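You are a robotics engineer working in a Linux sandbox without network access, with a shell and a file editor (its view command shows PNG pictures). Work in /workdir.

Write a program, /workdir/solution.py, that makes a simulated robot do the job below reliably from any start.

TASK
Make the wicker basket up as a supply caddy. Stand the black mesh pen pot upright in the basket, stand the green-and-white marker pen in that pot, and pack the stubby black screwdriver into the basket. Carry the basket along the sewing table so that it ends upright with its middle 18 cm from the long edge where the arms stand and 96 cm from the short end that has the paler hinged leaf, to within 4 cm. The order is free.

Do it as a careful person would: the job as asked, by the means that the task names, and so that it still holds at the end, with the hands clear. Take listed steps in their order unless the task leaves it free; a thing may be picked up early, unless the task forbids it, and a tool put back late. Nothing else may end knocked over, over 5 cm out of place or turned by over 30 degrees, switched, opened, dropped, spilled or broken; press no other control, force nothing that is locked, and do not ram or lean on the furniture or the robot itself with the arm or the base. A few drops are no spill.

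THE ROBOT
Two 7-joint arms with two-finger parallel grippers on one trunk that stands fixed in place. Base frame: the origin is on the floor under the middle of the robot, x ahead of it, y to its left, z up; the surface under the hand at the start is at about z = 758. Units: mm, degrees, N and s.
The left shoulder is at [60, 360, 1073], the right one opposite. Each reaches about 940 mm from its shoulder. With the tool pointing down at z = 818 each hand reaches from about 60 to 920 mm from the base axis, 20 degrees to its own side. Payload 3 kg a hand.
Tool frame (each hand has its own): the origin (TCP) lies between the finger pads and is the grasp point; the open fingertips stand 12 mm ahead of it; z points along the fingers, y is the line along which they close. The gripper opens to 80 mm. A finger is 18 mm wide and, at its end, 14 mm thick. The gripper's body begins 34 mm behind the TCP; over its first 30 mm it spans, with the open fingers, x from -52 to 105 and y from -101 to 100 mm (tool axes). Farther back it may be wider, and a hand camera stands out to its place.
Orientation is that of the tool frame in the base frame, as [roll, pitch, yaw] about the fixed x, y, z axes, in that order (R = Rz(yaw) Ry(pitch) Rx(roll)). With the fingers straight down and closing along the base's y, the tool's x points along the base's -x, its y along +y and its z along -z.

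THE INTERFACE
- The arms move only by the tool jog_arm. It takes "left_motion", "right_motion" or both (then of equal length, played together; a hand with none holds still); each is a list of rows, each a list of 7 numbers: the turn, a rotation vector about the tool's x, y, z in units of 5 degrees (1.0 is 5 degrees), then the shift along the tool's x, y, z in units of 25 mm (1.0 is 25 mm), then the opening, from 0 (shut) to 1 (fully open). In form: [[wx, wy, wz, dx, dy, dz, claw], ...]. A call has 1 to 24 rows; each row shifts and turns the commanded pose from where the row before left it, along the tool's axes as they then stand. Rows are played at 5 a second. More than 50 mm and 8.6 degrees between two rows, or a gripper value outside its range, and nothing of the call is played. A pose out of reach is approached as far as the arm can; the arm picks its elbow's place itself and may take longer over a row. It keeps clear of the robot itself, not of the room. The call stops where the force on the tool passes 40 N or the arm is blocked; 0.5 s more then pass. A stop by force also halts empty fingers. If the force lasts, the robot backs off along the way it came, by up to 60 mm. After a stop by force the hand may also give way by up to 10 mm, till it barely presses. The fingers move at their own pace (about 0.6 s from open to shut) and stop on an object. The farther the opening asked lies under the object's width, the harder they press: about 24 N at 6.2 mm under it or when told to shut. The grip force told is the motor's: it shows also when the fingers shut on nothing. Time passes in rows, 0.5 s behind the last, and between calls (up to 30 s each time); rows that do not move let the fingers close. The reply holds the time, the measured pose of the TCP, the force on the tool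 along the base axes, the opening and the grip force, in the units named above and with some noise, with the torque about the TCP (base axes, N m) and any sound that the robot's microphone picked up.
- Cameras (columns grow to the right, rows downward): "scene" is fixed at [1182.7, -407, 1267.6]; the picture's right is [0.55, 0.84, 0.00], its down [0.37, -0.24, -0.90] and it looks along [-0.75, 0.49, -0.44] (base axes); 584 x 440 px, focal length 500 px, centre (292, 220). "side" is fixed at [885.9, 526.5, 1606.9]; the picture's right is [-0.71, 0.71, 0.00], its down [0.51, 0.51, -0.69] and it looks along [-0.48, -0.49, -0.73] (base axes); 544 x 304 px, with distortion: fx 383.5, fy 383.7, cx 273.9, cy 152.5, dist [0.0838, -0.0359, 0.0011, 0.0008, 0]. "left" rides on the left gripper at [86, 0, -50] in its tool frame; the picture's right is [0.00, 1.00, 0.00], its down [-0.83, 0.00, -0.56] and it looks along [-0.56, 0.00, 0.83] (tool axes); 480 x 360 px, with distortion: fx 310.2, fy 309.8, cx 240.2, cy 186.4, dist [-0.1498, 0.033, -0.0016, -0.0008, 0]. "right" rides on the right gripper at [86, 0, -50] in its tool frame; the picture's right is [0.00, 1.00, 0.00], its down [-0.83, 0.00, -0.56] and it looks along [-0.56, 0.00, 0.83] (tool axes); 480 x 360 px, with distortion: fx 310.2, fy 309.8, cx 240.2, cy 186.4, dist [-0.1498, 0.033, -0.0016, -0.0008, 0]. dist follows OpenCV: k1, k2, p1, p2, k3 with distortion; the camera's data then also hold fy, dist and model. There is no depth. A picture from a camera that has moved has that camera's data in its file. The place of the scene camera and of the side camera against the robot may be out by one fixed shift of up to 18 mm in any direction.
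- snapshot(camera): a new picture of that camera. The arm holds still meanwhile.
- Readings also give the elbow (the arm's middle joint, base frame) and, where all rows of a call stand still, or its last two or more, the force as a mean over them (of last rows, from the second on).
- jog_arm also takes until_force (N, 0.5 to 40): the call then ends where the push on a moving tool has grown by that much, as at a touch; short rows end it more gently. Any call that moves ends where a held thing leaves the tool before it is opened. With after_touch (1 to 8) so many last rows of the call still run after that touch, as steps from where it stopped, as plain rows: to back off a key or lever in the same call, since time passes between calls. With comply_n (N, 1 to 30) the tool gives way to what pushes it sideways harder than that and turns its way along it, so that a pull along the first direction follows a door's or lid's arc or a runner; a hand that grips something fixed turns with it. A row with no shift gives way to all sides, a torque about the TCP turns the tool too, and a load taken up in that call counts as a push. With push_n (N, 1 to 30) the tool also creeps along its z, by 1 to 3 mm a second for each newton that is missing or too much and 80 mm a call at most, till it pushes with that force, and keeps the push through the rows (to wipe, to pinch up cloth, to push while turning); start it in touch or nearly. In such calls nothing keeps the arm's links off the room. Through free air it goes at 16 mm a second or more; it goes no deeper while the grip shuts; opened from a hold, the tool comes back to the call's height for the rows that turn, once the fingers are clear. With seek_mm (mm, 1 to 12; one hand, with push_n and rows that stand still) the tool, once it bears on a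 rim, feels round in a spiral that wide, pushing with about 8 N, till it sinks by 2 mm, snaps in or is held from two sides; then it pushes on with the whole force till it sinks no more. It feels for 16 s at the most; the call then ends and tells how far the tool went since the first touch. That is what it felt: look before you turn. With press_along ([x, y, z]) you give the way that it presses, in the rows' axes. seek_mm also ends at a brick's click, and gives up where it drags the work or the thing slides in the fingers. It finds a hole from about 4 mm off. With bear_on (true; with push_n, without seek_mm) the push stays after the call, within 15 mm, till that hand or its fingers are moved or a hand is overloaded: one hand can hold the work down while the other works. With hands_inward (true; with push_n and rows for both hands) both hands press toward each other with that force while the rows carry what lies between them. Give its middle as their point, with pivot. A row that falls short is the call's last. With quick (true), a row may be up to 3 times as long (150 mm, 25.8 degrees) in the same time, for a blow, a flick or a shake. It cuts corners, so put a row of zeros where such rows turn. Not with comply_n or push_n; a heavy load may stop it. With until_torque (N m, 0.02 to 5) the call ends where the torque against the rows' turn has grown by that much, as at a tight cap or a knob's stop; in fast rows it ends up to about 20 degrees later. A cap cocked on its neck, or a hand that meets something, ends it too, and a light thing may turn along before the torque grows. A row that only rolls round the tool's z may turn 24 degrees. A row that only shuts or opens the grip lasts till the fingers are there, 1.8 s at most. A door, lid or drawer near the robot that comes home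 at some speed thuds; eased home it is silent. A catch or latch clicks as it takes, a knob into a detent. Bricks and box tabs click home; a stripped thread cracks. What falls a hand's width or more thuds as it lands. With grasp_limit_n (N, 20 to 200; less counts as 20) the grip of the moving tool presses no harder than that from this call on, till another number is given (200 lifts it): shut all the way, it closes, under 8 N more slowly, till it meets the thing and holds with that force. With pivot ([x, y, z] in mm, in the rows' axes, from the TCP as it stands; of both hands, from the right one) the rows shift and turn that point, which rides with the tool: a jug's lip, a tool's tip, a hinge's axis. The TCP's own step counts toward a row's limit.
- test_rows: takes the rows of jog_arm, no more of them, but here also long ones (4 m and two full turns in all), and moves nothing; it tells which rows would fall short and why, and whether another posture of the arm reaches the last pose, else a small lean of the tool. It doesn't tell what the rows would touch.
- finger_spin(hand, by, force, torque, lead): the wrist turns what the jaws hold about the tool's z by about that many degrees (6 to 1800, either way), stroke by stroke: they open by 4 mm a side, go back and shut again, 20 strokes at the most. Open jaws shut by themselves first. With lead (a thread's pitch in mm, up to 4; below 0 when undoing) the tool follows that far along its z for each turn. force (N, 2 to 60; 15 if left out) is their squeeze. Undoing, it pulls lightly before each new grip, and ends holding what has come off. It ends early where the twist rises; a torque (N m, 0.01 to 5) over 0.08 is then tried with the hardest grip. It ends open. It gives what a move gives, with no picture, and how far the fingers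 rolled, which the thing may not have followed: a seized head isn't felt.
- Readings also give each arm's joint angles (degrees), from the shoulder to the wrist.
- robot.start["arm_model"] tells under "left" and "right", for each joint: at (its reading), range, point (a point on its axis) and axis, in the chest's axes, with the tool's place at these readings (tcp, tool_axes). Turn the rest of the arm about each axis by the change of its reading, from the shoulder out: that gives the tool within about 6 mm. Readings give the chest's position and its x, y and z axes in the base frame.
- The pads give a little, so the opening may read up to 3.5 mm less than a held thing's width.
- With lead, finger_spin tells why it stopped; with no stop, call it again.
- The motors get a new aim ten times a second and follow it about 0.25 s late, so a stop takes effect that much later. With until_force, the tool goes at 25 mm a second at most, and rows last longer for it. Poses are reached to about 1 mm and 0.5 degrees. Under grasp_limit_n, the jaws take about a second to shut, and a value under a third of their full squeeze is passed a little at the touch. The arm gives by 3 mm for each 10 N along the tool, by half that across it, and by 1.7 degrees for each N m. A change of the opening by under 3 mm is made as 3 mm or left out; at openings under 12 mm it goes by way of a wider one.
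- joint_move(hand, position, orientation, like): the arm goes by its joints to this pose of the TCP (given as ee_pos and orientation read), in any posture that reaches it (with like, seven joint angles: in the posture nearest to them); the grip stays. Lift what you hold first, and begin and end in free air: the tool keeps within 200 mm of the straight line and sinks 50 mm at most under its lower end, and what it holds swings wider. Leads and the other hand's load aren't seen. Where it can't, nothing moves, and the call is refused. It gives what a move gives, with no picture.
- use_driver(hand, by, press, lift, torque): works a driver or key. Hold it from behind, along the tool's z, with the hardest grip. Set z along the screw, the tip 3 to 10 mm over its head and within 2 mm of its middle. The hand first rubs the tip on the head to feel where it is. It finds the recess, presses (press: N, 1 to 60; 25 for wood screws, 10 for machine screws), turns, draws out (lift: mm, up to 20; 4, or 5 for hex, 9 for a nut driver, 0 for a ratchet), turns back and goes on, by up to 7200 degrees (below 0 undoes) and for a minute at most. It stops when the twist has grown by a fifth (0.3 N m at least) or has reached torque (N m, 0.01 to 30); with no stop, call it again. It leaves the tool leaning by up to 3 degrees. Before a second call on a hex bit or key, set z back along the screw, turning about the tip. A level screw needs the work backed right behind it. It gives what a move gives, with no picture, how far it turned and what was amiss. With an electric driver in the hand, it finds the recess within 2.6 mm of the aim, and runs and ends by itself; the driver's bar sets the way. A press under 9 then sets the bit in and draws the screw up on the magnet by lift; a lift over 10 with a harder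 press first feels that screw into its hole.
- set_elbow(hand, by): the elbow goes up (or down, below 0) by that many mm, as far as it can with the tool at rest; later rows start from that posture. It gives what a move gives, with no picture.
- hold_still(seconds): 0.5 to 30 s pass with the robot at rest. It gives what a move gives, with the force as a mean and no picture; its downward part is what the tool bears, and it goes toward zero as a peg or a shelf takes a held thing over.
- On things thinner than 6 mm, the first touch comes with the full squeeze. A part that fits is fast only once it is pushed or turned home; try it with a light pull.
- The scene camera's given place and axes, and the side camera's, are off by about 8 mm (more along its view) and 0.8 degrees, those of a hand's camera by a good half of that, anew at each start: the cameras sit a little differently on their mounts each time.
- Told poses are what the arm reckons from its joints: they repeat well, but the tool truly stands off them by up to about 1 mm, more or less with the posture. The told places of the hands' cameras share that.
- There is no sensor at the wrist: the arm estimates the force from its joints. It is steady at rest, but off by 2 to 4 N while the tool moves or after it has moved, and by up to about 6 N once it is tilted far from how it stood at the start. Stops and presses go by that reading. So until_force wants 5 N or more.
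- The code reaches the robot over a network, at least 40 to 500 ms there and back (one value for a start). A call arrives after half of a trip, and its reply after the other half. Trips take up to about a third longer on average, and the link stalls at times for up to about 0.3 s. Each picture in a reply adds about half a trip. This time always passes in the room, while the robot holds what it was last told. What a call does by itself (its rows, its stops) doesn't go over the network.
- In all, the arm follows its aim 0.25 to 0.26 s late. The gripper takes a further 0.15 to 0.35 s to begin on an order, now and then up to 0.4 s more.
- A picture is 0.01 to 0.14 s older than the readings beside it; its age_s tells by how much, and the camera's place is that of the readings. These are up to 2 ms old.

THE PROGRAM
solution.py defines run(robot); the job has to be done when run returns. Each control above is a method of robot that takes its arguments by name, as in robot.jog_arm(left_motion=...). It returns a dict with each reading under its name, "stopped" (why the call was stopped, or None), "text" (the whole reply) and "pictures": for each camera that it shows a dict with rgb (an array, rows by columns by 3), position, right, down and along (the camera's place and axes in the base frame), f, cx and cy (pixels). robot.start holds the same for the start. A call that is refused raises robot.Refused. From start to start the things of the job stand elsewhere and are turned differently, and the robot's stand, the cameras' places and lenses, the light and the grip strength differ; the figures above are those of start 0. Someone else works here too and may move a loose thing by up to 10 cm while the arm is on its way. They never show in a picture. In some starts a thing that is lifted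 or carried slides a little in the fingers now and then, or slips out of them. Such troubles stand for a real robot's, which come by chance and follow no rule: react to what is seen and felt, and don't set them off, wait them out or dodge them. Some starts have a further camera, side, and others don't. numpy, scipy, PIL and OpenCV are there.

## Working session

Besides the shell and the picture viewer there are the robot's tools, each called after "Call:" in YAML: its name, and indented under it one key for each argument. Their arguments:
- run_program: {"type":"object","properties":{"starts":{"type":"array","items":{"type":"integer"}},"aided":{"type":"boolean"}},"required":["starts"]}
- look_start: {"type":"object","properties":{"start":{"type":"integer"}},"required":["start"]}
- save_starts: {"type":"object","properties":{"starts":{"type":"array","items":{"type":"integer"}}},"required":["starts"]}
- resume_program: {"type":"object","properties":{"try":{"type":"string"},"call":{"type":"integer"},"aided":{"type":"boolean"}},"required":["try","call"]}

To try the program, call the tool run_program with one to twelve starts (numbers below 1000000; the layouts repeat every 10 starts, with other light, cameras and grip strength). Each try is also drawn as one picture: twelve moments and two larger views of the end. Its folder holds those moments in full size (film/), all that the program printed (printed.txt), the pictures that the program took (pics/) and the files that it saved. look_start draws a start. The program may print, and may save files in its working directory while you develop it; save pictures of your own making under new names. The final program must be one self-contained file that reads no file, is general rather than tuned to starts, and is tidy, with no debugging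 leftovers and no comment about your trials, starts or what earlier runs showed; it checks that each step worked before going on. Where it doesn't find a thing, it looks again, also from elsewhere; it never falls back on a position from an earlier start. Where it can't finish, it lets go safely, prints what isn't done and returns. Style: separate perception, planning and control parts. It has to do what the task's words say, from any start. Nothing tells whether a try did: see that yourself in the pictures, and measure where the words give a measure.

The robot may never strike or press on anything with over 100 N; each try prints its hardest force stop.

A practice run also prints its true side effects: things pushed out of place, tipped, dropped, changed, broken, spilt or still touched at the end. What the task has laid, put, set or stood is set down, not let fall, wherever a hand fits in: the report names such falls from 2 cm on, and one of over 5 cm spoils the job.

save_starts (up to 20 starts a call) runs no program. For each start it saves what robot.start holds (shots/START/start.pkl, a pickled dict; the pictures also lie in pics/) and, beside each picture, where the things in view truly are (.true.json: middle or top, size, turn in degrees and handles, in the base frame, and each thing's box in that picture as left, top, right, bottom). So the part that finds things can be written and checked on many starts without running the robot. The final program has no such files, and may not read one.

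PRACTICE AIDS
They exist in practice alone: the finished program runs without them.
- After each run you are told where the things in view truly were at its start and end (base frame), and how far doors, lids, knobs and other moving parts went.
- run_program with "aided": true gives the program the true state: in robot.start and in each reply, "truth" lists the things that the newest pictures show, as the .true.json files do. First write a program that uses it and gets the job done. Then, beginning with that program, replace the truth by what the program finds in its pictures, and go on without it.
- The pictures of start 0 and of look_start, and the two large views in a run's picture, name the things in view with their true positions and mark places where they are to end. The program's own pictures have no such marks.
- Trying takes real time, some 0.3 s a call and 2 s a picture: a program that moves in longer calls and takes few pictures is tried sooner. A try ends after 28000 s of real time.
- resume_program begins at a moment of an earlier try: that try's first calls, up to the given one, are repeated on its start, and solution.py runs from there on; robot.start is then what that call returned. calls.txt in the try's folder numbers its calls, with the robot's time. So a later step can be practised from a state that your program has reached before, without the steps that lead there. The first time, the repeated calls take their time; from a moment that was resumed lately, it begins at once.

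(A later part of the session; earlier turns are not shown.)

```bash
cd /workdir; ls; ls dev dev/src; wc -l dev/src/*; cat dev/build.sh; ls runs | tail -20
```

```text
__pycache__
dev
pics
runs
shots
solution.py
start0
dev:
base.py
build.sh
camlib.py
chaos.py
chaos.sh
colours.py
dg.sh
e1.py
e2.py
ed.py
exp.sh
exp_base.py
exp_go.py
exp_tilt.py
final_v1.py
harness.py
lg.py
lg.sh
m.png
m0.png
m1.png
m2.png
mk_potset.py
mont.py
potset.pkl
proto1.py
runmont.py
slips.py
sol.py
src
src_bak_a
src_bak_b
src_bak_c
src_bak_d
summ.py
t1.py
t_c2.py
t_c3.py
t_c4.py
t_cal.py
t_cover.py
t_draw.py
t_foot.py
t_h2.py
t_held.py
t_inb.py
t_l2.py
t_lying.py
t_mark.py
t_pc.py
t_phone.py
t_plan.py
t_pot.out
t_pot.py
t_potset.py
t_reg.py
t_shots.py
t_tmp.py
t_views.py
vshow.py

dev/src:
00_models.py
10_perception.py
20_planning.py
30_control.py
40_task.py
  249 dev/src/00_models.py
  398 dev/src/10_perception.py
  492 dev/src/20_planning.py
  131 dev/src/30_control.py
  425 dev/src/40_task.py
 1695 total
#!/bin/bash
# build.sh [dev]  -> solution.py (with the logging harness appended when "dev" is given)
cd /workdir
python3 - "$@" <<'P'
import glob, sys
parts=[open(f).read().rstrip('\n') for f in sorted(glob.glob('dev/src/[0-9]*.py'))]
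text='\n\n\n'.join(parts)+'\n'
open('dev/sol.py','w').write(text)
if 'lib' in sys.argv: sys.exit()
if 'dev' in sys.argv: text+='\n\n'+open('dev/harness.py').read()
open('solution.py','w').write(text)
P
023_start56
023_start57
023_start58
023_start59
024_start1000
024_start1001
024_start1002
024_start1003
024_start1004
024_start1005
024_start1006
024_start1007
024_start1008
024_start1009
025_start1007
026_start55
027_start55
028_start55
029_start55
030_start55
```

```bash
cd /workdir; cat dev/src/00_models.py dev/src/10_perception.py
```

```text
"""Make up the wicker basket as a supply caddy and carry it to its place on the sewing table.

The screwdriver is laid in the basket, the pen pot is stood beside it, the marker is stood in
the pot, and both hands carry the basket. Everything is found with the hand cameras, and each
step is chosen from a fresh look at the work, so a step that failed is simply done again.

Lengths are in mm and angles in degrees, in the base frame. A tool pose is the array
[x, y, z, heading, pitch, roll]: with the fingers down, the camera side of the hand faces
`heading`; a positive pitch lifts that side.
"""
from collections import Counter
from contextlib import suppress
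from dataclasses import dataclass, field, replace

import cv2
import numpy as np
from scipy.ndimage import map_coordinates
from scipy.spatial.transform import Rotation

# ======================================================================================
# Models: the job, the things and the robot
# ======================================================================================

TABLE_Z = 758.0
GOAL = (180.0, 960.0)          # the basket's middle, from the long edge and from the leaf's end
GOAL_SLACK = 28.0              # of the 40 mm allowed; the rest covers the error of measuring
TABLE_LENGTH = 1720.0
MACHINE_FROM, MACHINE_HEIGHT = 505.0, 260.0    # the sewing machine: behind the long edge, and above the table
MACHINE_MIDDLE, MACHINE_HALF = 765.0, 205.0    # from the leaf's end
CLUTTER_BEHIND = 65.0          # beside the machine, small things stand this much farther back

BASKET, POT, MARKER, DRIVER = "basket", "pen pot", "marker", "screwdriver"
STRADDLED_POT = "straddled pen pot"            # with the fingers round its outside, not on its wall
BASKET_RIM = np.array([159.0, 109.0])          # outer half sizes
BASKET_FOOT = np.array([149.0, 97.0])
BASKET_HEIGHT, BASKET_FLOOR, BASKET_WALL, BASKET_CORNER = 100.0, 8.0, 13.0, 32.0
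POT_RADIUS, POT_HEIGHT, POT_FLOOR, POT_WALL = 40.0, 98.0, 7.0, 3.5
MARKER_HALF = 67.5
CAP_RADIUS, BARREL_RADIUS, HANDLE_RADIUS = 9.5, 8.5, 17.0
RODS = {MARKER: [(-58.0, 58.0, CAP_RADIUS)],   # capsules along the axis: from, to, radius
        DRIVER: [(-5.0, 20.0, HANDLE_RADIUS), (20.0, 70.0, 3.5)]}
LYING_HEIGHT = {MARKER: 9.0, DRIVER: 16.0, POT: POT_RADIUS}

HANDS = ("left", "right")
SIDE = {"left": 1.0, "right": -1.0}
OTHER = {"left": "right", "right": "left"}
SHOULDER = {hand: np.array([60.0, 360.0 * SIDE[hand], 1073.0]) for hand in HANDS}
CAMERA_AT = np.array([86.0, 0.0, -50.0])       # in the tool frame
CAMERA_TILT = 34.0                             # the pitch at which a hand camera looks straight down
WRIST_BEHIND, WRIST_OFFSET, WRIST_TWIST, FOREARM_RADIUS = 207.0, 88.0, 155.0, 75.0
ARM_FOLDED, ARM_STRETCH = 230.0, 712.0         # from the shoulder to the wrist
FULL_OPENING, FINGER_WIDTH = 80.0, 18.0
FINGER_EDGES = np.array([[(3, -11.7), (8.5, -6.5)], [(9.5, -6), (9.5, 9.4)], [(9.5, 9.4), (14.4, 9.4)],    # of its white part:
                         [(14.4, 9.4), (14.4, -6)], [(16, -6.5), (23, -17)]])       # behind the pad's face, and tool z
UP = np.array([0.0, 0.0, 1.0])


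class Setback(Exception):
    """A step did not go as planned; the work has to be looked at anew."""


class Obstruction(Setback):
    """A hand did not get where it was to go, so it had better go elsewhere next time."""


def unit(degrees):
    """Level unit vectors for the given headings."""
    angle = np.radians(degrees)
    return np.stack([np.cos(angle), np.sin(angle), np.zeros_like(angle)], axis=-1)


def heading_of(vector):
    return np.degrees(np.arctan2(vector[..., 1], vector[..., 0]))


def wrapped(degrees, period=360.0):
    return (degrees + period / 2) % period - period / 2


def length(vectors):
    return np.linalg.norm(vectors, axis=-1)


def normalised(vectors):
    return vectors / np.maximum(length(vectors), 1e-9)[..., None]


def grid(*ranges):
    """All combinations of the given values, one per row."""
    return np.stack(np.meshgrid(*ranges, indexing="ij"), axis=-1).reshape(-1, len(ranges)).astype(float)


def at_height(points, z):
    points = np.asarray(points, float)
    return np.concatenate([points[..., :2], np.broadcast_to(z, points.shape[:-1])[..., None]], axis=-1)


def tool_axes(poses):
    """Rotation matrices of tool poses; their columns are the tool's x, y and z."""
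    poses = np.asarray(poses, float)
    angles = np.stack([180.0 + poses[..., 5], -poses[..., 4], poses[..., 3]], axis=-1)
    matrices = Rotation.from_euler("xyz", angles.reshape(-1, 3), degrees=True).as_matrix()
    return matrices.reshape(poses.shape[:-1] + (3, 3))


def shifted(poses, offset):
    poses = np.array(poses, float)
    poses[..., :3] += offset
    return poses


def box_distance(points, half):
    """Signed distance of level points from a rectangle with the basket's round corners."""
    excess = np.abs(points) - (half - BASKET_CORNER)
    return length(np.maximum(excess, 0)) + np.minimum(excess.max(axis=-1), 0) - BASKET_CORNER


@dataclass(frozen=True, eq=False)
class Thing:
    """A thing's pose. Basket: middle of its foot, long side. Pot: middle of its base, toward the
    mouth. Marker: middle, toward the cap. Screwdriver: middle of the grip, toward the tip."""
    kind: str
    origin: np.ndarray
    axis: np.ndarray
    score: float = 1.0

    @property
    def upright(self):
        return abs(self.axis[2]) > 0.7

    @property
    def grip(self):
        """What the fingers have to deal with, for a thing given in the tool frame."""
        return STRADDLED_POT if self.kind == POT and not self.upright else self.kind

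    def level_coordinates(self, points):
        """The points along and across the thing's level axis."""
        return (points - self.origin) @ np.stack([self.axis, np.cross(UP, self.axis)], axis=1)

    def covers(self, points, margin=0.0):
        """Whether the points lie over the basket's foot."""
        return box_distance(self.level_coordinates(points), BASKET_FOOT) < margin

    def distance(self, points):
        """Distance of the points from the thing; the basket's floor counts as part of the table."""
        offset = points - self.origin
        if self.kind == BASKET:
            rise = np.clip(offset[..., 2:] / (BASKET_HEIGHT - 15), 0, 1)
            middle = BASKET_FOOT + (BASKET_RIM - BASKET_FOOT) * rise - BASKET_WALL / 2
            beside = np.abs(box_distance(self.level_coordinates(points), middle))
            above = np.maximum(offset[..., 2] - BASKET_HEIGHT + BASKET_WALL / 2, 0)
            return np.hypot(beside, above) - BASKET_WALL / 2
        along = offset @ self.axis
        radial = length(offset - along[..., None] * self.axis)
        if self.kind == POT:
            beyond = along - np.clip(along, 0, POT_HEIGHT)
            return np.hypot(radial - POT_RADIUS + POT_WALL / 2, beyond) - POT_WALL / 2
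        return np.min([np.hypot(radial, along - np.clip(along, start, end)) - radius
                       for start, end, radius in RODS[self.kind]], axis=0)

    def spheres(self):
        """Rows of centre and radius that stand for a small thing in checks for room."""
        if self.kind == POT:
            first = normalised(np.cross(self.axis, [0.3, 1.0, 0.1]))
            ring = unit(np.arange(0, 360, 20.0))[:, :2] @ np.stack([first, np.cross(self.axis, first)])
            centres = np.concatenate([self.origin + ring * (POT_RADIUS - 6) + self.axis * along
                                      for along in np.linspace(6, POT_HEIGHT - 6, 5)])
            return np.c_[centres, np.full(len(centres), 6.0)]
        return np.array([[*(self.origin + self.axis * along), radius]
                         for start, end, radius in RODS[self.kind] for along in np.linspace(start, end, 9)])

    def seen_from(self, pose):
        """The thing in the frame of a tool at this pose."""
        axes = tool_axes(pose)
        return replace(self, origin=(self.origin - pose[:3]) @ axes, axis=self.axis @ axes)

    def carried_to(self, pose):
        """A thing given in the tool frame, in the base frame."""
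        axes = tool_axes(pose)
        return replace(self, origin=pose[:3] + axes @ self.origin, axis=axes @ self.axis)


def displacement(before, after):
    """How far a thing has moved; for the basket, how far its ends have."""
    shift = length(after.origin - before.origin)
    if before.kind != BASKET:
        return shift
    return shift + np.radians(abs(wrapped(heading_of(after.axis) - heading_of(before.axis), 180))) * BASKET_RIM[0] / 2


@dataclass(frozen=True, eq=False)
class Table:
    """The corner where the long edge by the arms meets the leaf's end, and the way inward."""
    corner: np.ndarray
    inward: np.ndarray

    def place(self, from_edge, from_end):
        return (self.corner + np.multiply.outer(from_edge, self.inward)
                + np.multiply.outer(from_end, np.cross(self.inward, UP)))

    def spots(self, spacing):
        """Points all over the part of the table that is in front of the sewing machine."""
        return self.place(*grid(np.arange(0, MACHINE_FROM - 25, spacing), np.arange(0, TABLE_LENGTH, spacing)).T)

    def coordinates(self, points):
        offset = points - self.corner
        return offset @ self.inward, offset @ np.cross(self.inward, UP)

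    def in_front(self, points):
        """Whether the points lie over the table, in front of the sewing machine."""
        from_edge = self.coordinates(points)[0]
        return (from_edge > 0) & (from_edge < MACHINE_FROM - 25)

    def machine_distance(self, points):
        from_edge, from_end = self.coordinates(points)
        beside = np.abs(from_end - MACHINE_MIDDLE) - MACHINE_HALF
        before = np.maximum(MACHINE_FROM - from_edge, np.minimum(beside, MACHINE_FROM + CLUTTER_BEHIND - from_edge))
        return np.maximum(before, points[..., 2] - TABLE_Z - MACHINE_HEIGHT)


# Rows of centre and radius, in the tool frame, that stand for a hand's body, camera and wrist
HAND_BODY = np.vstack([grid([-18, 0, 18], np.linspace(-93, 93, 13), [-42, -66, -92], [8]),
                       grid([-44], [-12, 12], [-42, -60, -78], [8]),
                       [[92, 0, -60, 23], [72, 0, -78, 10], [55, 0, -92, 10],
                        [0, 0, -130, 48], [0, 0, -170, 50], [0, 0, -WRIST_BEHIND, 62]]])


def finger_spheres(opening):
    gap = opening / 2
    finger = np.vstack([grid([-4, 4], [gap + 5, gap + 9], [7, -2], [5]),
                        grid([-4, 4], [gap + 7, gap + 19], [-13, -25], [6])])
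    return np.vstack([finger, finger * [1, -1, 1, 1]])


def forearm_points(hand, poses):
    """Where the wrist's middle and the forearm next to it may be at their lowest, for each pose."""
    pointing = tool_axes(poses)[..., 2]
    flange = poses[..., :3] - WRIST_BEHIND * pointing
    outward = at_height(flange - SHOULDER[hand], 0.0)
    wrist = flange - WRIST_OFFSET * normalised(outward - (outward * pointing).sum(axis=-1, keepdims=True) * pointing)
    return np.stack([wrist, wrist + 110 * normalised(SHOULDER[hand] + UP * 100 - wrist)], axis=-2)


def placed_spheres(spheres, poses):
    """Centres in the base frame of spheres that ride with the tool, for each pose."""
    poses = np.asarray(poses, float)
    return poses[..., None, :3] + spheres[:, :3] @ np.swapaxes(tool_axes(poses), -1, -2)


# ======================================================================================
# Perception: a thing's outline is laid over colour maps of the pictures and moved till it fits
# ======================================================================================

SURE = {"table": 0.45, BASKET: 0.4, POT: 0.54, DRIVER: 0.6, MARKER: 0.45, "marker in pot": 0.3, "held marker": 0.4}
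LIKELY = -0.18                 # a fit this far short of sure is worth a second look
ALL_ROUND = np.arange(0.0, 180.0, 10.0)        # the headings that a basket can have


def ramp(values, zero, one):
    return np.clip((values - zero) / (one - zero), 0, 1)


def log_colours(rgb):
    """Logarithms of the colour channels, and of red and blue against green."""
    logs = np.log(cv2.GaussianBlur(rgb.astype(np.float32), (0, 0), 0.8) + 6)
    return logs, logs[..., 0] - logs[..., 1], logs[..., 2] - logs[..., 1]


def wood_tint(rgb):
    """Red and blue against green of the table's wood: the reddest large area of a picture."""
    _, red, blue = log_colours(rgb)
    warm = (blue < -0.15) & (red > 0.1)
    wood = warm & (np.abs(red - np.percentile(red[warm], 75)) < 0.08)
    return float(np.median(red[wood])), float(np.median(blue[wood]))


class View:
    """One picture with its camera, as maps of how much each pixel looks like each material."""

    def __init__(self, picture, tint, camera_shift=0.0, robot_spheres=np.empty((0, 4))):
        self.position = np.asarray(picture["position"], float) + camera_shift
        self.axes = np.array([picture["right"], picture["down"], picture["along"]], float)
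        self.focal = picture["f"], picture.get("fy", picture["f"])
        self.centre = picture["cx"], picture["cy"]
        self.dist = picture.get("dist", np.zeros(5))

        logs, red, blue = log_colours(picture["rgb"])
        red, blue = red - tint[0], blue - tint[1]
        yellow = -(red + 1.16 * blue)
        colourless = ramp(cv2.dilate(blue, np.ones((5, 5))), 0.9, 0.65) * ramp(red, -0.8, -0.65)     # nor the edge of blue cloth
        grey = colourless * ramp(blue, 0.05, 0.3)
        warm = (blue < 0.15) & (red > -0.35)
        light = logs[..., 1] - np.median(logs[..., 1][warm] if warm.mean() > 0.02 else logs[..., 1])
        self.maps = {
            "wood": ramp(red, -0.27, -0.12) * ramp(blue, 0.35, 0.2) * ramp(red, 0.35, 0.2),
            "wicker": np.minimum(ramp(yellow, 0.06, 0.18), ramp(yellow, 0.55, 0.4)) * ramp(blue, 0.3, 0.18),
            "black": grey * ramp(light, 0.55, 0.15),
            "mesh": colourless * ramp(blue, 0.0, 0.55) * ramp(light, 0.55, 0.15),
            "white": grey * ramp(light, 0.0, 0.5),
            "green": ramp(red, -0.52, -0.75) * ramp(blue, 0.4, 0.22) * ramp(blue, -0.45, -0.3),
            "brightness": np.exp(logs[..., 1])}
        hidden = self._hidden_by(robot_spheres, red.shape)
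        for values in self.maps.values():
            values[hidden] = np.nan

    def _hidden_by(self, spheres, shape):
        mask = np.zeros(shape, np.uint8)
        columns, rows = self.project(spheres[:, :3])
        radii = self.focal[0] * spheres[:, 3] / np.maximum((spheres[:, :3] - self.position) @ self.axes[2], 1)
        for column, row, radius in zip(columns, rows, radii):
            if abs(column) + abs(row) < 2000:
                cv2.circle(mask, (int(column), int(row)), int(radius), 1, -1)
        return mask > 0

    def project(self, points):
        """Columns and rows of the points; those behind the camera land far outside."""
        local = (points - self.position) @ self.axes.T
        depth = np.maximum(local[..., 2], 1e-3)
        x, y = np.clip(local[..., 0] / depth, -9, 9), np.clip(local[..., 1] / depth, -9, 9)
< truncated lines 320-378 >
... score(shifts):
        inner, outer = (view.sample("brightness", pose[:3] + (probes(way) - shifts[:, None]) @ tool_axes(pose).T) for way in (-1, 1))
        return mean_in_sight(np.tanh((inner - outer) / 100), 0.7)

    return best_fit(score, grid(*[np.arange(-15, 15.1, 1.25)] * 3), [0.8] * 3)[0]


def find_table(views):
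    """The table's corner at the end that has the pale leaf, or None."""
    def probes(corners, offsets):
        inward = unit(corners[:, 2])[:, None]
        offsets = np.asarray(offsets, float)
        return (at_height(corners, TABLE_Z)[:, None] + offsets[:, :1] * inward
                + offsets[:, 1:] * np.cross(inward, UP))

    def score(edge_length, depths):
        edge = [((depth, along), (-depth, along)) for along in np.arange(40, edge_length, 25) for depth in depths]
        end = [((across, depth), (across, -depth)) for across in np.arange(40, 290, 15) for depth in depths]

        def contrast(corners, pairs):
            inner, outer = (probes(corners, side) for side in zip(*pairs))
            steps = [view.sample("wood", inner) - view.sample("wood", outer) for view in views]
            return mean_in_sight(np.concatenate(steps, axis=-1), 0.5 / len(views))

        return lambda corners: (contrast(corners, edge) + contrast(corners, end)) / 2

    seeds = grid(np.arange(300, 650, 16), np.arange(450, 1100, 16), np.arange(-15, 16, 3))
    rough, _ = best_fit(score(600, [14]), seeds, [8, 8, 1.5])
    corner, quality = best_fit(score(1400, [3, 6, 12]), rough + grid([0], [0], np.arange(-3, 3.1, 0.5)), [4, 4, 0.3], keep=2)
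    on_leaf = probes(corner[None], grid(np.arange(350, 450, 15), np.arange(50, 230, 15)))
    leaf = max(mean_in_sight(view.sample("wicker", on_leaf), 0.1)[0] for view in views)
    if quality < SURE["table"] or leaf < 0.15:
        return None
    return Table(at_height(corner, TABLE_Z), unit(corner[2]))


def basket_fit(view, poses, widths, needed=0.5):
    """How well wicker fills the outline that a basket at each (x, y, heading) would have."""
    outward = unit(np.r_[np.repeat([0, 180], 9), np.repeat([90, 270], 13), 45, 135, 225, 315].astype(float))[:, :2]
    spread = np.r_[np.tile(np.linspace(-1, 1, 9), 2), np.tile(np.linspace(-1, 1, 13), 2), np.zeros(4)]
    sign = np.where(np.abs(outward) > 0.1, np.sign(outward), spread[:, None])
    frames = np.stack([unit(poses[:, 2]), unit(poses[:, 2] + 90)], axis=1)
    rim_z = TABLE_Z + BASKET_HEIGHT - BASKET_WALL / 2
    rim, foot = (at_height(poses, z)[:, None] + (sign * (half - BASKET_CORNER) + outward * BASKET_CORNER) @ frames
                 for half, z in ((BASKET_RIM, rim_z), (BASKET_FOOT, TABLE_Z + 5)))
    normals = outward @ frames
    foot = view.position + (foot - view.position) * (view.position[2] - rim_z) / (view.position[2] - TABLE_Z - 5)
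    outline = np.where(((foot - rim) * normals).sum(axis=-1, keepdims=True) > 0, foot, rim)
    inner, outer = (np.concatenate([outline + normals * side * width for width in widths], axis=1) for side in (-1, 1))
    return view.contrast("wicker", inner, outer, needed)


def find_basket(view, spots, headings):
    """The basket that fits best, with its middle near one of the spots."""
    seeds = np.c_[np.repeat(spots[:, :2], len(headings), axis=0), np.tile(headings, len(spots))]
    rough, _ = best_fit(lambda poses: basket_fit(view, poses, (10, 24)), seeds, [10, 10, 4], keep=3)
    pose, quality = best_fit(lambda poses: basket_fit(view, poses, (2.5, 5, 9)), rough[None], [4, 4, 1.5])
    return Thing(BASKET, at_height(pose, TABLE_Z), unit(pose[2]), quality)


def rim_in_place(views, basket):
    """Whether close views, each of a part of the rim, show the basket's outline where it should be."""
    pose = np.r_[basket.origin[:2], heading_of(basket.axis)]
    poses = pose + grid(np.arange(-110, 111, 5), np.arange(-110, 111, 5), [0])
    fits = sum(basket_fit(view, poses, (4, 10), needed=0.1) for view in views)
    return fits[length(poses - pose) <= 12].max() > 0.85 * fits.max()


def rod_probes(view, origins, axes, stations):
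    """Points at (along, across) on rods, across being the way their outline is seen from the view. A third and
    a fourth number are the radii of an end face and of a band round the rod, which a slanted view shifts."""
    along, aside, end_radius, band_radius = np.array([(*station, 0.0, 0.0)[:4] for station in stations]).T
    sight = normalised(origins - view.position)
    across = np.cross(axes, sight)
    slant = ((axes * sight).sum(axis=-1) / np.maximum(length(across), 0.55))[:, None]
    along = along + np.abs(slant) * end_radius * np.sign(along) + slant * band_radius
    return origins[:, None] + along[..., None] * axes[:, None] + aside[:, None] * normalised(across)[:, None]


def rod_contrast(view, origins, axes, material, pairs, needed=0.7):
    inner, outer = (rod_probes(view, origins, axes, side) for side in zip(*pairs))
    return view.contrast(material, inner, outer, needed)


def flanks(alongs, inner, outer):
    return [((along, side * inner), (along, side * outer)) for along in alongs for side in (-1, 1)]


def marker_fit(view, origins, axes):
    """How well a green cap and a white barrel lie where each of these markers has them."""
    on_cap, on_barrel = (22.5, 0, 0, 8), (13.5, 0, 0, 8)
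    cap = flanks(np.arange(24, 64, 6), 5.5, 13.5) + [((63, 0, 6), (72, 0, 6)), (on_cap, on_barrel)] * 2
    barrel = flanks(np.arange(-54, 13, 8), 5, 12.5) + [((-55, 0, 0, 8), (-64, 0, 0, 8)), (on_barrel, on_cap)] * 2
    parts = [rod_contrast(view, origins, axes, "green", cap, 0.5), rod_contrast(view, origins, axes, "white", barrel, 0.5)]
    return (np.min(parts, axis=0) + np.mean(parts, axis=0)) / 2


def driver_fit(view, origins, axes):
    """How well a black grip with a thin shaft lies where each of these screwdrivers has them."""
    sides = flanks([-12, -4, 4, 12], 13.5, 22) + flanks([-8, 8], 5, 30) + flanks([20, 27], 9.5, 19)
    butt = [((-20 + gap, across, 15), (-20 - gap, across, 15)) for gap in (2.5, 5, 10) for across in (-6, 0, 6)]
    front = [((31 - gap, across, 3), (31 + gap, across, 3)) for gap in (2.5, 5, 10) for across in (-7.5, 7.5)]
    grip = [rod_contrast(view, origins, axes, "black", pairs) for pairs in (sides[::2], sides[1::2], butt, front)]
    shaft = sum(rod_contrast(view, origins, axes, material, flanks(np.arange(44, 72, 4), 0.5, 8), 0.4)
                for material in ("black", "white"))
    return 0.3 * np.min(grip, axis=0) + 0.45 * np.average(grip, axis=0, weights=[2, 2, 1, 1]) + 0.25 * shaft.clip(max=1)


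def pot_ring(view, origins, axes, along, radius):
    """Points on a ring round each of these pots, and the way outward from the ring as the view sees it."""
    first = normalised(np.cross(axes, [0.013, 0.007, 1.0]))
    circle = unit(np.arange(0, 360, 12.0))
    radial = circle[:, :1] * first[:, None] + circle[:, 1:2] * np.cross(axes, first)[:, None]
    points = (origins + axes * along)[:, None] + radial * radius
    outward = normalised(np.cross(np.cross(axes[:, None], radial), points - view.position))
    return points, outward * np.sign((outward * radial).sum(axis=-1, keepdims=True))


def pot_fit(view, origins, axes):
    """How well a solid base and a thin rim lie where each of these pots has them."""
    def off_axis(points, along):
        """How far from the pot's axis the lines of sight through the points cross that level."""
        centres, rays = (origins + axes * along - view.position)[:, None], points - view.position
        share = (centres * axes[:, None]).sum(axis=-1) / ((rays * axes[:, None]).sum(axis=-1) + 1e-9)
        return length(rays * share[..., None] - centres)

    def steps(inner, outer):
        """Outer probes that meet another solid part of the pot tell nothing."""
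        on_pot = ((off_axis(outer, POT_FLOOR) < POT_RADIUS + 3)
                  | (np.abs(off_axis(outer, POT_HEIGHT - 3) - POT_RADIUS + 2) < 4))
        return np.where(on_pot, np.nan, np.tanh(2.5 * (view.sample("mesh", inner) - view.sample("mesh", outer))))

    rim, across = pot_ring(view, origins, axes, POT_HEIGHT - 2, POT_RADIUS - 1.5)
    ridge = mean_in_sight(np.fmin(*(steps(rim, rim + across * gap) for gap in (-6, 6))), 0.4)
    base, across = pot_ring(view, origins, axes, POT_FLOOR, POT_RADIUS)
    disc = mean_in_sight(np.hstack([steps(base - across * inner, base + across * outer)
                                    for inner, outer in ((3, 5), (6, 10), (14, 17))]), 0.4)
    return 0.6 * np.minimum(ridge + 0.2, disc) + 0.2 * (ridge + disc)


def lying_pot_fit(view, origins, axes):
    """The same for lying pots, whose mesh is seen doubled and so gives them an outline too."""
    def end(along, way):
        ring, outward = pot_ring(view, origins, axes, along, POT_RADIUS)
        steps = view.sample("black", ring - 3 * outward) - view.sample("black", ring + 5 * outward)
        return mean_in_sight(np.where(way * (outward * axes[:, None]).sum(axis=-1) > 0.4, steps, np.nan), 0.12)

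    pairs = flanks(np.arange(7, POT_HEIGHT, 12), POT_RADIUS - 7, POT_RADIUS + 5)
    sides = [rod_contrast(view, origins, axes, "black", pairs[side::2], 0.5) for side in (0, 1)]
    outline = np.tanh(2.5 * np.array([*sides, end(1, -1), end(POT_HEIGHT - 1, 1)]))
    return 0.6 * pot_fit(view, origins, axes) + 0.2 * (outline.min(axis=0) + outline.mean(axis=0))


def support_height(points, basket):
    """Height of what lies under the points: the basket's floor or the table."""
    return TABLE_Z + BASKET_FLOOR * basket.covers(at_height(points, TABLE_Z))


def behind_wall(view, points, basket):
    """Whether a wall of the basket stands between the camera and the points."""
    share = (TABLE_Z + BASKET_HEIGHT - points[..., 2:]) / (view.position[2] - points[..., 2:])
    at_rim = points + (view.position - points) * share
    return (box_distance(basket.level_coordinates(at_rim), BASKET_RIM) < 0) != basket.covers(points)


def find_resting(view, kind, spots, basket):
    """The marker, screwdriver or pot that fits best, resting near one of the spots."""
    lying_fit, material, anchor, spread = {MARKER: (marker_fit, "green", 43.0, 2.0), DRIVER: (driver_fit, "black", 0.0, 6.0),
                                           POT: (lying_pot_fit, "black", 0.0, 25.0)}[kind]

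    def lying(poses):
        axes = unit(poses[:, 2])
        return at_height(poses, support_height(poses, basket) + LYING_HEIGHT[kind]) - anchor * axes, axes

    def standing(poses):
        return at_height(poses, support_height(poses, basket)), np.tile(UP, (len(poses), 1))

    def search(fit, posture, height, headings, steps):
        points = at_height(spots, support_height(spots, basket) + height)
        patch = view.sample(material, points[:, None] + unit(np.arange(0, 360, 60.0)) * spread)
        likely = spots[(mean_in_sight(patch, 0.5) > 0.4) & ~behind_wall(view, points, basket)]
        seeds = np.c_[np.repeat(likely[:, :2], len(headings), axis=0), np.tile(headings, len(likely))]
        pose, quality = best_fit(lambda poses: fit(view, *posture(poses)), seeds, steps)
        origins, axes = posture(pose[None])
        return Thing(kind, origins[0], axes[0], quality)

    fits = [search(pot_fit, standing, POT_FLOOR, [0.0], [4, 4, 0])] if kind == POT else []
    if not fits or sureness(fits[0]) < 0:
        fits.append(search(lying_fit, lying, LYING_HEIGHT[kind], np.arange(0, 360, 10.0), [4, 4, 5]))
    return max(fits, key=sureness)


def find_marker_in_pot(view, pot):
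    """The marker that fits best among those standing in the pot."""
    depth = POT_HEIGHT - POT_FLOOR
    play = POT_RADIUS - POT_WALL - BARREL_RADIUS + 2

    def posture(rests, cap_up):
        """Rows of where the marker meets the pot's floor and where it passes the mouth."""
        foot = pot.origin + at_height(rests[:, :2], POT_FLOOR + 2)
        rising = normalised(at_height(rests[:, 2:] - rests[:, :2], depth))
        return foot + rising * MARKER_HALF, rising * cap_up

    def inside(rests):
        return np.maximum(length(rests[:, :2]), length(rests[:, 2:])) <= play

    seeds = grid(*[np.arange(-28, 29, 7)] * 4)
    markers = []
    for cap_up in (-1, 1):
        rest, quality = best_fit(lambda rests: marker_fit(view, *posture(rests, cap_up)) * inside(rests),
                                 seeds[inside(seeds)], [4] * 4)
        origins, axes = posture(rest[None], cap_up)
        markers.append(Thing(MARKER, origins[0], axes[0], quality))
    return max(markers, key=sureness)


def sureness(thing):
    """Above zero for a fit that is good enough to be the thing."""
    return thing.score - SURE["marker in pot" if thing.kind == MARKER and thing.upright else thing.kind]


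def find_thing(view, kind, spots, known):
    """What fits best near the spots, given the other things that are known."""
    if kind == BASKET:
        return find_basket(view, spots[::9], ALL_ROUND)
    pot = known.get(POT)
    if kind == POT or not (pot and pot.upright):
        return find_resting(view, kind, spots, known[BASKET])
    in_pot = length((spots - pot.origin)[:, :2]) < POT_RADIUS + 8
    fits = [find_resting(view, kind, spots[~in_pot], known[BASKET])]
    if kind == MARKER and in_pot.any():
        fits.append(find_marker_in_pot(view, pot))
    return max(fits, key=sureness)


def find_near(view, kind, point, radius, table, known):
    """What fits best within the radius of the point."""
    spots = at_height(point[:2] + grid(*[np.arange(-radius, radius + 1, 6)] * 2), TABLE_Z)
    thing = find_thing(view, kind, spots[table.in_front(spots)], known)
    if kind == BASKET and thing.axis @ known[BASKET].axis < 0:
        return replace(thing, axis=-thing.axis)
    return thing


def find_held_marker(view, pose, expected):
    """The marker, in the tool frame, as it has swung between the pads of a hand at this pose."""
    way = np.sign(expected.origin @ expected.axis)       # +1: the cap points away from the fingers
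    reach = abs(expected.origin @ expected.axis)

    def posture(slopes):
        outward = unit(slopes)[..., [0, 2, 1]]
        return expected.origin + (outward - expected.axis * way) * reach, outward * way

    def score(holds):
        """Rows of the slope, and of how far the view may be out along the marker and across it."""
        origins, directions = posture(holds[:, 0])
        origins = origins + directions * holds[:, 1:2] + holds[:, 2:] * [0, 1, 0]
        fit = marker_fit(view, pose[:3] + origins @ tool_axes(pose).T, directions @ tool_axes(pose).T)
        return fit - 0.006 * length(origins - expected.origin).clip(max=15)

    hold, quality = best_fit(score, grid(np.arange(-10, 135, 3), np.arange(-16, 17, 4), [-5, 0, 5]), [2, 2, 1])
    return Thing(MARKER, *posture(hold[0]), quality)


def clutter_at(view, points):
    """From 0 to 1, how surely something other than the basket covers the table at the points."""
    points = at_height(points, TABLE_Z)
    return np.nan_to_num(1 - view.sample("wood", points) - view.sample("wicker", points)).clip(min=0)
```

```bash
cd /workdir; sed -n 66,132p dev/src/10_perception.py
```

```text
    def project(self, points):
        """Columns and rows of the points; those behind the camera land far outside."""
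        local = (points - self.position) @ self.axes.T
        depth = np.maximum(local[..., 2], 1e-3)
        x, y = np.clip(local[..., 0] / depth, -9, 9), np.clip(local[..., 1] / depth, -9, 9)
        k1, k2, p1, p2, k3 = self.dist
        r2 = x * x + y * y
        gain = 1 + r2 * (k1 + r2 * (k2 + r2 * k3))
        column = self.centre[0] + self.focal[0] * (x * gain + 2 * p1 * x * y + p2 * (r2 + 2 * x * x))
        row = self.centre[1] + self.focal[1] * (y * gain + p1 * (r2 + 2 * y * y) + 2 * p2 * x * y)
        return np.where((r2 < 2.5) & (local[..., 2] > 20), column, -1e4), row

    def shows(self, point):
        """Whether the point lies within the picture."""
        column, row = self.project(point)
        rows, columns = self.maps["wood"].shape
        return 0 < column < columns and 0 < row < rows

    def sample(self, material, points):
        """The map's values at the points; NaN where they are not in sight."""
        columns, rows = self.project(points)
        return map_coordinates(self.maps[material], [rows, columns], order=1, cval=np.nan)

    def contrast(self, material, inner, outer, needed=0.7):
        """How much more of the material the inner probes meet than their outer partners."""
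        return mean_in_sight(self.sample(material, inner) - self.sample(material, outer), needed)


def mean_in_sight(values, needed):
    """Mean over the last axis, marked down where less than the needed share is in sight."""
    return np.nansum(values, axis=-1) / np.maximum(np.isfinite(values).sum(axis=-1), needed * values.shape[-1])


def best_fit(score, seeds, steps, keep=5):
    """The parameters with the highest score, and that score, climbing from the best seeds."""
    if not len(seeds):
        return np.zeros(len(steps)), 0.0
    values = np.concatenate([score(seeds[i:i + 2000]) for i in range(0, len(seeds), 2000)])
    moves = grid(*[[0, -1, 1]] * len(steps)) * steps
    fits = []
    for parameters in seeds[np.argsort(-values)[:keep]]:
        for scale in (1.0, 0.5, 0.25, 0.125):
            for _ in range(8):
                trials = parameters + moves * scale
                values = score(trials)
                parameters = trials[values.argmax()]
                if values.argmax() == 0:
                    break
        fits.append((parameters, float(values.max())))
    return max(fits, key=lambda fit: fit[1])


def find_camera_shift(view, pose, opening):
    """How far a hand camera sits from its told place, in the tool frame, going by where the white
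    fingers are in its picture."""
    starts, ends = FINGER_EDGES[:, 0], FINGER_EDGES[:, 1]
    outward = normalised(ends - starts)[:, ::-1] * [-1, 1]
    on_edges = np.linspace(starts, ends, 6)[1:-1] + [opening / 2, 0]

    def probes(way):
        points = np.concatenate([on_edges + way * gap * outward for gap in (0.5, 1.4)]).reshape(-1, 2)
        return np.vstack([np.c_[np.full(len(points), FINGER_WIDTH / 2), points * [finger, 1]] for finger in (-1, 1)])

    def score(shifts):
        inner, outer = (view.sample("brightness", pose[:3] + (probes(way) - shifts[:, None]) @ tool_axes(pose).T) for way in (-1, 1))
        return mean_in_sight(np.tanh((inner - outer) / 100), 0.7)
```

```bash
cd /workdir; sed -n 1,260p dev/src/20_planning.py
```

```text
# ======================================================================================
# Planning: many hand poses are tried against a model of the scene and ranked by the room they leave
# ======================================================================================

ROOM_NEEDED, ROOM_AMPLE = 5.0, 22.0
GROUND_CREDIT = 20.0           # heights are known far better than places, so a hand may pass nearer the table
OPENING = {DRIVER: 64.0, POT: 40.0, STRADDLED_POT: FULL_OPENING, MARKER: 54.0, BASKET: 44.0}   # on the way to a thing
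RELEASE = {DRIVER: 52.0, POT: 28.0, STRADDLED_POT: FULL_OPENING, MARKER: 40.0, BASKET: 40.0}
GRIP_AT = {DRIVER: 3.0, POT: 80.0, STRADDLED_POT: 42.0, MARKER: 47.0}  # along the thing's axis
RIM_GRIP_Z, RIM_GRIP_AT = TABLE_Z + 82.0, np.array([154.5, 104.5])
WALL_FLARE, CARRY_LIFT = 8.0, 38.0
FIRST_LIFT, WELL_INSIDE = 25.0, 220.0      # a load is lifted higher only this far from the table's edge
SLIDING_SLOPE = 36.0           # at this slope of the basket's floor, everything on it slides
RESTING_HEIGHT = {**LYING_HEIGHT, POT: 0.0, STRADDLED_POT: LYING_HEIGHT[POT]}
DRIVER_OFF_MIDDLE = 26.0       # as far along the basket as a hand fits in; the pot takes the other half
HEADINGS = np.arange(-60.0, 480.0, 15.0)


@dataclass(frozen=True, eq=False)
class Scene:
    table: Table
    things: dict

    def plus(self, *things):
        return replace(self, things={**self.things, **{thing.kind: thing for thing in things}})

    def minus(self, *kinds):
        return replace(self, things={kind: thing for kind, thing in self.things.items() if kind not in kinds})

    def contents(self):
        """The things that are in the basket."""
        basket = self.things[BASKET]
        return [thing for kind, thing in self.things.items() if kind != BASKET and basket.covers(thing.origin)]

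    def loose(self):
        """The small things that are outside the basket."""
        return [thing for kind, thing in self.things.items() if kind != BASKET and thing not in self.contents()]

    def with_basket_at(self, basket):
        """The scene after the basket has gone there with all that is in it."""
        before, after = (np.r_[place.origin, heading_of(place.axis), 0, 0] for place in (self.things[BASKET], basket))
        return self.plus(basket, *(thing.seen_from(before).carried_to(after) for thing in self.contents()))

    def distance(self, points):
        return np.min([self.table.machine_distance(points)] + [thing.distance(points) for thing in self.things.values()], axis=0)

    def room_for_hand(self, poses, opening, touched=None):
        """Least distance of the hand from everything; its fingers may be at the touched thing."""
        spheres = np.vstack([HAND_BODY, finger_spheres(opening)])
        centres = placed_spheres(spheres, poses)
        gaps = np.minimum(self.minus(touched).distance(centres),
                          centres[..., 2] - support_height(centres, self.things[BASKET]) + GROUND_CREDIT)
        if touched in self.things:
            body = slice(len(HAND_BODY))
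            gaps[..., body] = np.minimum(gaps[..., body], self.things[touched].distance(centres[..., body, :]) + 8)
        return (gaps - spheres[:, 3]).min(axis=-1)

    def room_for_arm(self, hand, poses):
        points = forearm_points(hand, poses)
        return np.minimum(self.distance(points), points[..., 2] - TABLE_Z).min(axis=-1) - FOREARM_RADIUS

    def room_for_load(self, poses, load):
        spheres = load.spheres()
        return (self.distance(placed_spheres(spheres, poses)) - spheres[:, 3]).min(axis=-1)

    def room_under_way(self, hand, poses, load):
        """Least distance from everything of the hand, its arm and its load, if it has one."""
        gaps = np.minimum(self.room_for_hand(poses, OPENING[load.grip] if load else FULL_OPENING), self.room_for_arm(hand, poses))
        return np.minimum(gaps, self.room_for_load(poses, load)).min() if load else gaps.min()


@dataclass(frozen=True, eq=False)
class Option:
    """A pose for a hand, the way along which it leaves that pose and, for a grasp, its opening on the way in."""
    hand: str
    pose: np.ndarray
    merit: float
    way_out: np.ndarray
    opening: float = FULL_OPENING

    def backed_off(self, distance):
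        return shifted(self.pose, self.way_out * distance)


def reach_margin(hand, poses):
    """Roughly how far the arm is from its full stretch (mm) or its wrist from its stop (degrees)."""
    pointing = tool_axes(poses)[..., 2]
    flange = poses[..., :3] - WRIST_BEHIND * pointing - SHOULDER[hand]
    sideways = flange - (flange * pointing).sum(axis=-1, keepdims=True) * pointing
    stretch = length(flange - WRIST_OFFSET * normalised(sideways))
    twist = np.abs(poses[..., 3] - heading_of(flange) - (180 - 45 * SIDE[hand]))
    return np.min([ARM_STRETCH - stretch, stretch - ARM_FOLDED, WRIST_TWIST - twist], axis=0)


def ease(hand, poses):
    """Zero for a posture well within the arm's range, and the lower the nearer it is to a limit."""
    return 0.25 * np.minimum(reach_margin(hand, poses) - 50, 0)


def ranked(scene, hand, poses, room, liking, ways_out=UP):
    """The poses that have room and are in reach, the best first."""
    room = np.minimum(room, scene.room_for_arm(hand, poses))
    merit = np.minimum(room, ROOM_AMPLE) + ease(hand, poses) + liking
    usable = (room > ROOM_NEEDED) & (reach_margin(hand, poses) > 0)
    ways_out = np.broadcast_to(ways_out, (len(poses), 3))
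    return [Option(hand, poses[i], merit[i], ways_out[i]) for i in np.argsort(-merit) if usable[i]]


def best_first(options):
    return sorted(options, key=lambda option: -option.merit)


def shunning(options, poses):
    """The options, marked down where they are near those poses, and doubly so where they are turned alike."""
    def penalty(option):
        return sum(15 * np.exp(-(length(option.pose[:3] - pose[:3]) / 70) ** 2) * (1 + (length(option.pose[3:] - pose[3:]) < 14))
                   for pose in poses)

    return [replace(option, merit=option.merit - penalty(option)) for option in options] if poses else options


def arm_gap(hand, poses, other_spheres):
    """Distance of the hand and its wrist, at each pose, from the other arm."""
    points = placed_spheres(grid([0], [0], [-50, -130, -WRIST_BEHIND]), poses)
    return (length(points[..., None, :] - other_spheres[:, :3]) - other_spheres[:, 3]).min(axis=(-1, -2)) - 110


def posed(points, headings, pitches, rolls=0.0):
    poses = np.zeros((len(headings), 6))
    poses[:, :3], poses[:, 3], poses[:, 4], poses[:, 5] = points, headings, pitches, rolls
    return poses


def level_pitch(load):
    """The pitch of the hand at which a pot held by its wall is upright, or another held thing level."""
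    slope = np.degrees(np.arctan2(load.axis[2], load.axis[0]))
    return wrapped(slope + 90) if load.grip == POT else wrapped(slope - 40, 180) + 40


def holding(load, points, headings, tilts=0.0):
    """Poses that bring the origin of what the hand holds to the points, so much tilted from its rest."""
    poses = posed(points, headings, level_pitch(load) + tilts)
    return shifted(poses, -tool_axes(poses) @ load.origin)


def plan_look(scene, hand, point, distance, near_heading, along=None):
    """Poses from which the hand's camera has the point in the clear part of its picture:
    from above, or at a slant along a heading."""
    headings, pitches = (grid(HEADINGS, CAMERA_TILT + np.arange(-32, 9, 8)) if along is None
                         else grid(along + np.arange(-180, 721, 180), [-8, 0])).T
    poses = posed(point, headings, pitches)
    sight = np.radians(CAMERA_TILT - 6)
    poses = shifted(poses, -tool_axes(poses) @ (CAMERA_AT + distance * np.array([-np.sin(sight), 0, np.cos(sight)])))
    liking = -0.5 * np.abs(pitches - CAMERA_TILT + 6) - 0.04 * np.abs(headings - near_heading)
    return ranked(scene, hand, poses, scene.room_for_hand(poses, FULL_OPENING) - 25, liking)


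def plan_watch(scene, hand):
    """Poses on the hand's own side from which its camera sees into the basket, past the other hand."""
    bearings, elevations, pitches = grid(np.arange(60, 131, 10) * SIDE[hand], [42, 48], [-20, -10, 0]).T
    slant = unit(bearings) * np.cos(np.radians(elevations))[:, None] + UP * np.sin(np.radians(elevations))[:, None]
    poses = posed(scene.things[BASKET].origin + UP * 80 + 460 * slant, bearings % 360, pitches)
    poses = shifted(poses, -tool_axes(poses) @ CAMERA_AT)
    liking = -0.1 * np.abs(np.abs(bearings) - 100) - 0.3 * np.abs(pitches + 90 - CAMERA_TILT - elevations - 5)
    return ranked(scene, hand, poses, scene.room_for_hand(poses, FULL_OPENING) - 25, liking)


@dataclass(frozen=True, eq=False)
class Grasps:
    """Poses for taking a thing, and how much each is liked."""
    poses: np.ndarray
    liking: np.ndarray
    opening: float
    ways_out: np.ndarray = field(default_factory=UP.copy)


def rod_grasps(rod, basket, opening, alongs, pitches, skews=(0,), rolls=(0,), asides=(0,)):
    """Grasps of a lying rod. The fingers are so far along it toward the hand's back, so much askew
    and so far aside; as they shut, they sweep it to their middle."""
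    alongs, pitches, skews, rolls, asides, turns = grid(alongs, pitches, skews, rolls, asides, np.arange(-180, 721, 180)).T
    headings = heading_of(rod.axis) + turns
    points = (rod.origin + rod.axis * GRIP_AT[DRIVER] * (rod.kind == DRIVER)
              - unit(headings) * alongs[:, None] + unit(headings + skews + 90) * asides[:, None])
    poses = posed(points, headings + skews, pitches, rolls)
    finger_drop = np.abs(tool_axes(poses)[:, 2]) @ [FINGER_WIDTH / 2, opening / 2 + 14, 12]
    poses[:, 2] = np.maximum(poses[:, 2], support_height(rod.origin, basket) + finger_drop + 2.5)
    slant = np.radians(np.abs(skews))
    gaps = (opening / 2 - np.abs(asides)) * np.cos(slant) - FINGER_WIDTH / 2 * np.sin(slant) - LYING_HEIGHT[rod.kind]
    liking = np.minimum(gaps, 16) - 0.15 * np.abs(skews) - 0.05 * np.abs(alongs) - np.abs(rolls)
    return Grasps(poses[gaps > 3], liking[gaps > 3], opening)


def wall_grasps(pot, height, pitches):
    """Grasps of a standing pot by its wall."""
    headings, sides, pitches = grid(HEADINGS, [-90, 90], pitches).T
    points = pot.origin + UP * height + unit(headings + sides) * (POT_RADIUS - POT_WALL / 2)
    return Grasps(posed(points, headings, pitches), -0.2 * np.abs(pitches) - 0.02 * np.abs(headings - 180), OPENING[POT])


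def proper_grasps(thing, basket):
    """Sets of grasps by which the fingers hold the thing as the job needs it."""
    if thing.kind == DRIVER:
        yield rod_grasps(thing, basket, OPENING[DRIVER], [0], [-15, 0, 10, 20])
    elif thing.kind == MARKER:
        grasps = rod_grasps(thing, basket, OPENING[MARKER], [GRIP_AT[MARKER]], [0, 15, 25, 32, 37])
        yield replace(grasps, liking=0.6 * grasps.poses[:, 4])
    elif thing.upright:
        yield wall_grasps(thing, GRIP_AT[POT], [-15, 0, 15])


def righting_grasps(pot, basket):
    """The same for a lying pot, by its wall, so that a turn of the hand stands it up."""
    headings, sides = grid(heading_of(pot.axis) + [-180, 180, 540], [-90, 90]).T
    points = pot.origin + pot.axis * (POT_HEIGHT - 11) + unit(headings + sides) * (POT_RADIUS - POT_WALL / 2)
    poses = posed(points + UP * 4, headings, 63.0)
    yield Grasps(poses, np.full(len(poses), 25.0), OPENING[POT], -tool_axes(poses)[..., 2])


def makeshift_grasps(thing, basket):
    """The same for holds that only serve to bring the thing to a better place on the table."""
    if thing.kind == DRIVER:
        yield rod_grasps(thing, basket, OPENING[DRIVER], [0], [-15, 0, 15, 28, 40], np.arange(-39, 40, 13), rolls=[-12, 0, 12])
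    elif thing.kind == MARKER:
        alongs, pitches = np.arange(-50, 51, 25), [-15, 0, 15, 27, 37]
        yield rod_grasps(thing, basket, OPENING[MARKER], alongs, pitches, np.arange(-40, 41, 20))
        if basket.covers(thing.origin):
            yield rod_grasps(thing, basket, FULL_OPENING, alongs, pitches, np.arange(-56, 57, 8), asides=np.arange(-24, 25, 8))
    elif thing.upright:
        yield wall_grasps(thing, POT_HEIGHT - 9, [20, 30])
    else:
        yield from righting_grasps(thing, basket)
        headings, pitches, alongs, rises = grid(heading_of(thing.axis) + np.arange(-180, 721, 180),
                                                [0, 20, 40], [0, 35], [10, 16, 24]).T
        points = thing.origin + thing.axis * GRIP_AT[STRADDLED_POT] - unit(headings) * alongs[:, None]
        yield Grasps(posed(points + np.outer(rises, UP), headings, pitches), -1.5 * rises - 0.1 * alongs, OPENING[STRADDLED_POT])


def plan_grasp(scene, kind, sets_of_grasps):
    """Ways to take the thing with one of those grasps; a proper one for the screwdriver also has to fit into the basket."""
    thing, options = scene.things[kind], []
    for grasps in sets_of_grasps(thing, scene.things[BASKET]):
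        room = np.min([scene.room_for_hand(shifted(grasps.poses, grasps.ways_out * distance), grasps.opening, touched=kind)
                       for distance in (0, 40, 80)], axis=0)
        for hand in HANDS:
            liking = grasps.liking - 0.02 * length(thing.origin - SHOULDER[hand])
            options += [replace(option, opening=grasps.opening)
                        for option in ranked(scene, hand, grasps.poses, room, liking, grasps.ways_out)]
    if kind == DRIVER and sets_of_grasps is proper_grasps:
        places = [plan_packing(scene.minus(kind), option.hand, thing.seen_from(option.pose)) for option in options]
        options = [replace(option, merit=option.merit + place[0].merit) for option, place in zip(options, places) if place]
    return best_first(options)


def plan_any_grasp(scene, kind):
    return plan_grasp(scene, kind, proper_grasps) or plan_grasp(scene, kind, makeshift_grasps)


def plan_unpacking(scene, kind):
    """Which other thing to take out of the basket, and how, so that a hand fits in for this one; or None."""
    others = [thing.kind for thing in scene.contents() if thing.kind != kind]
```

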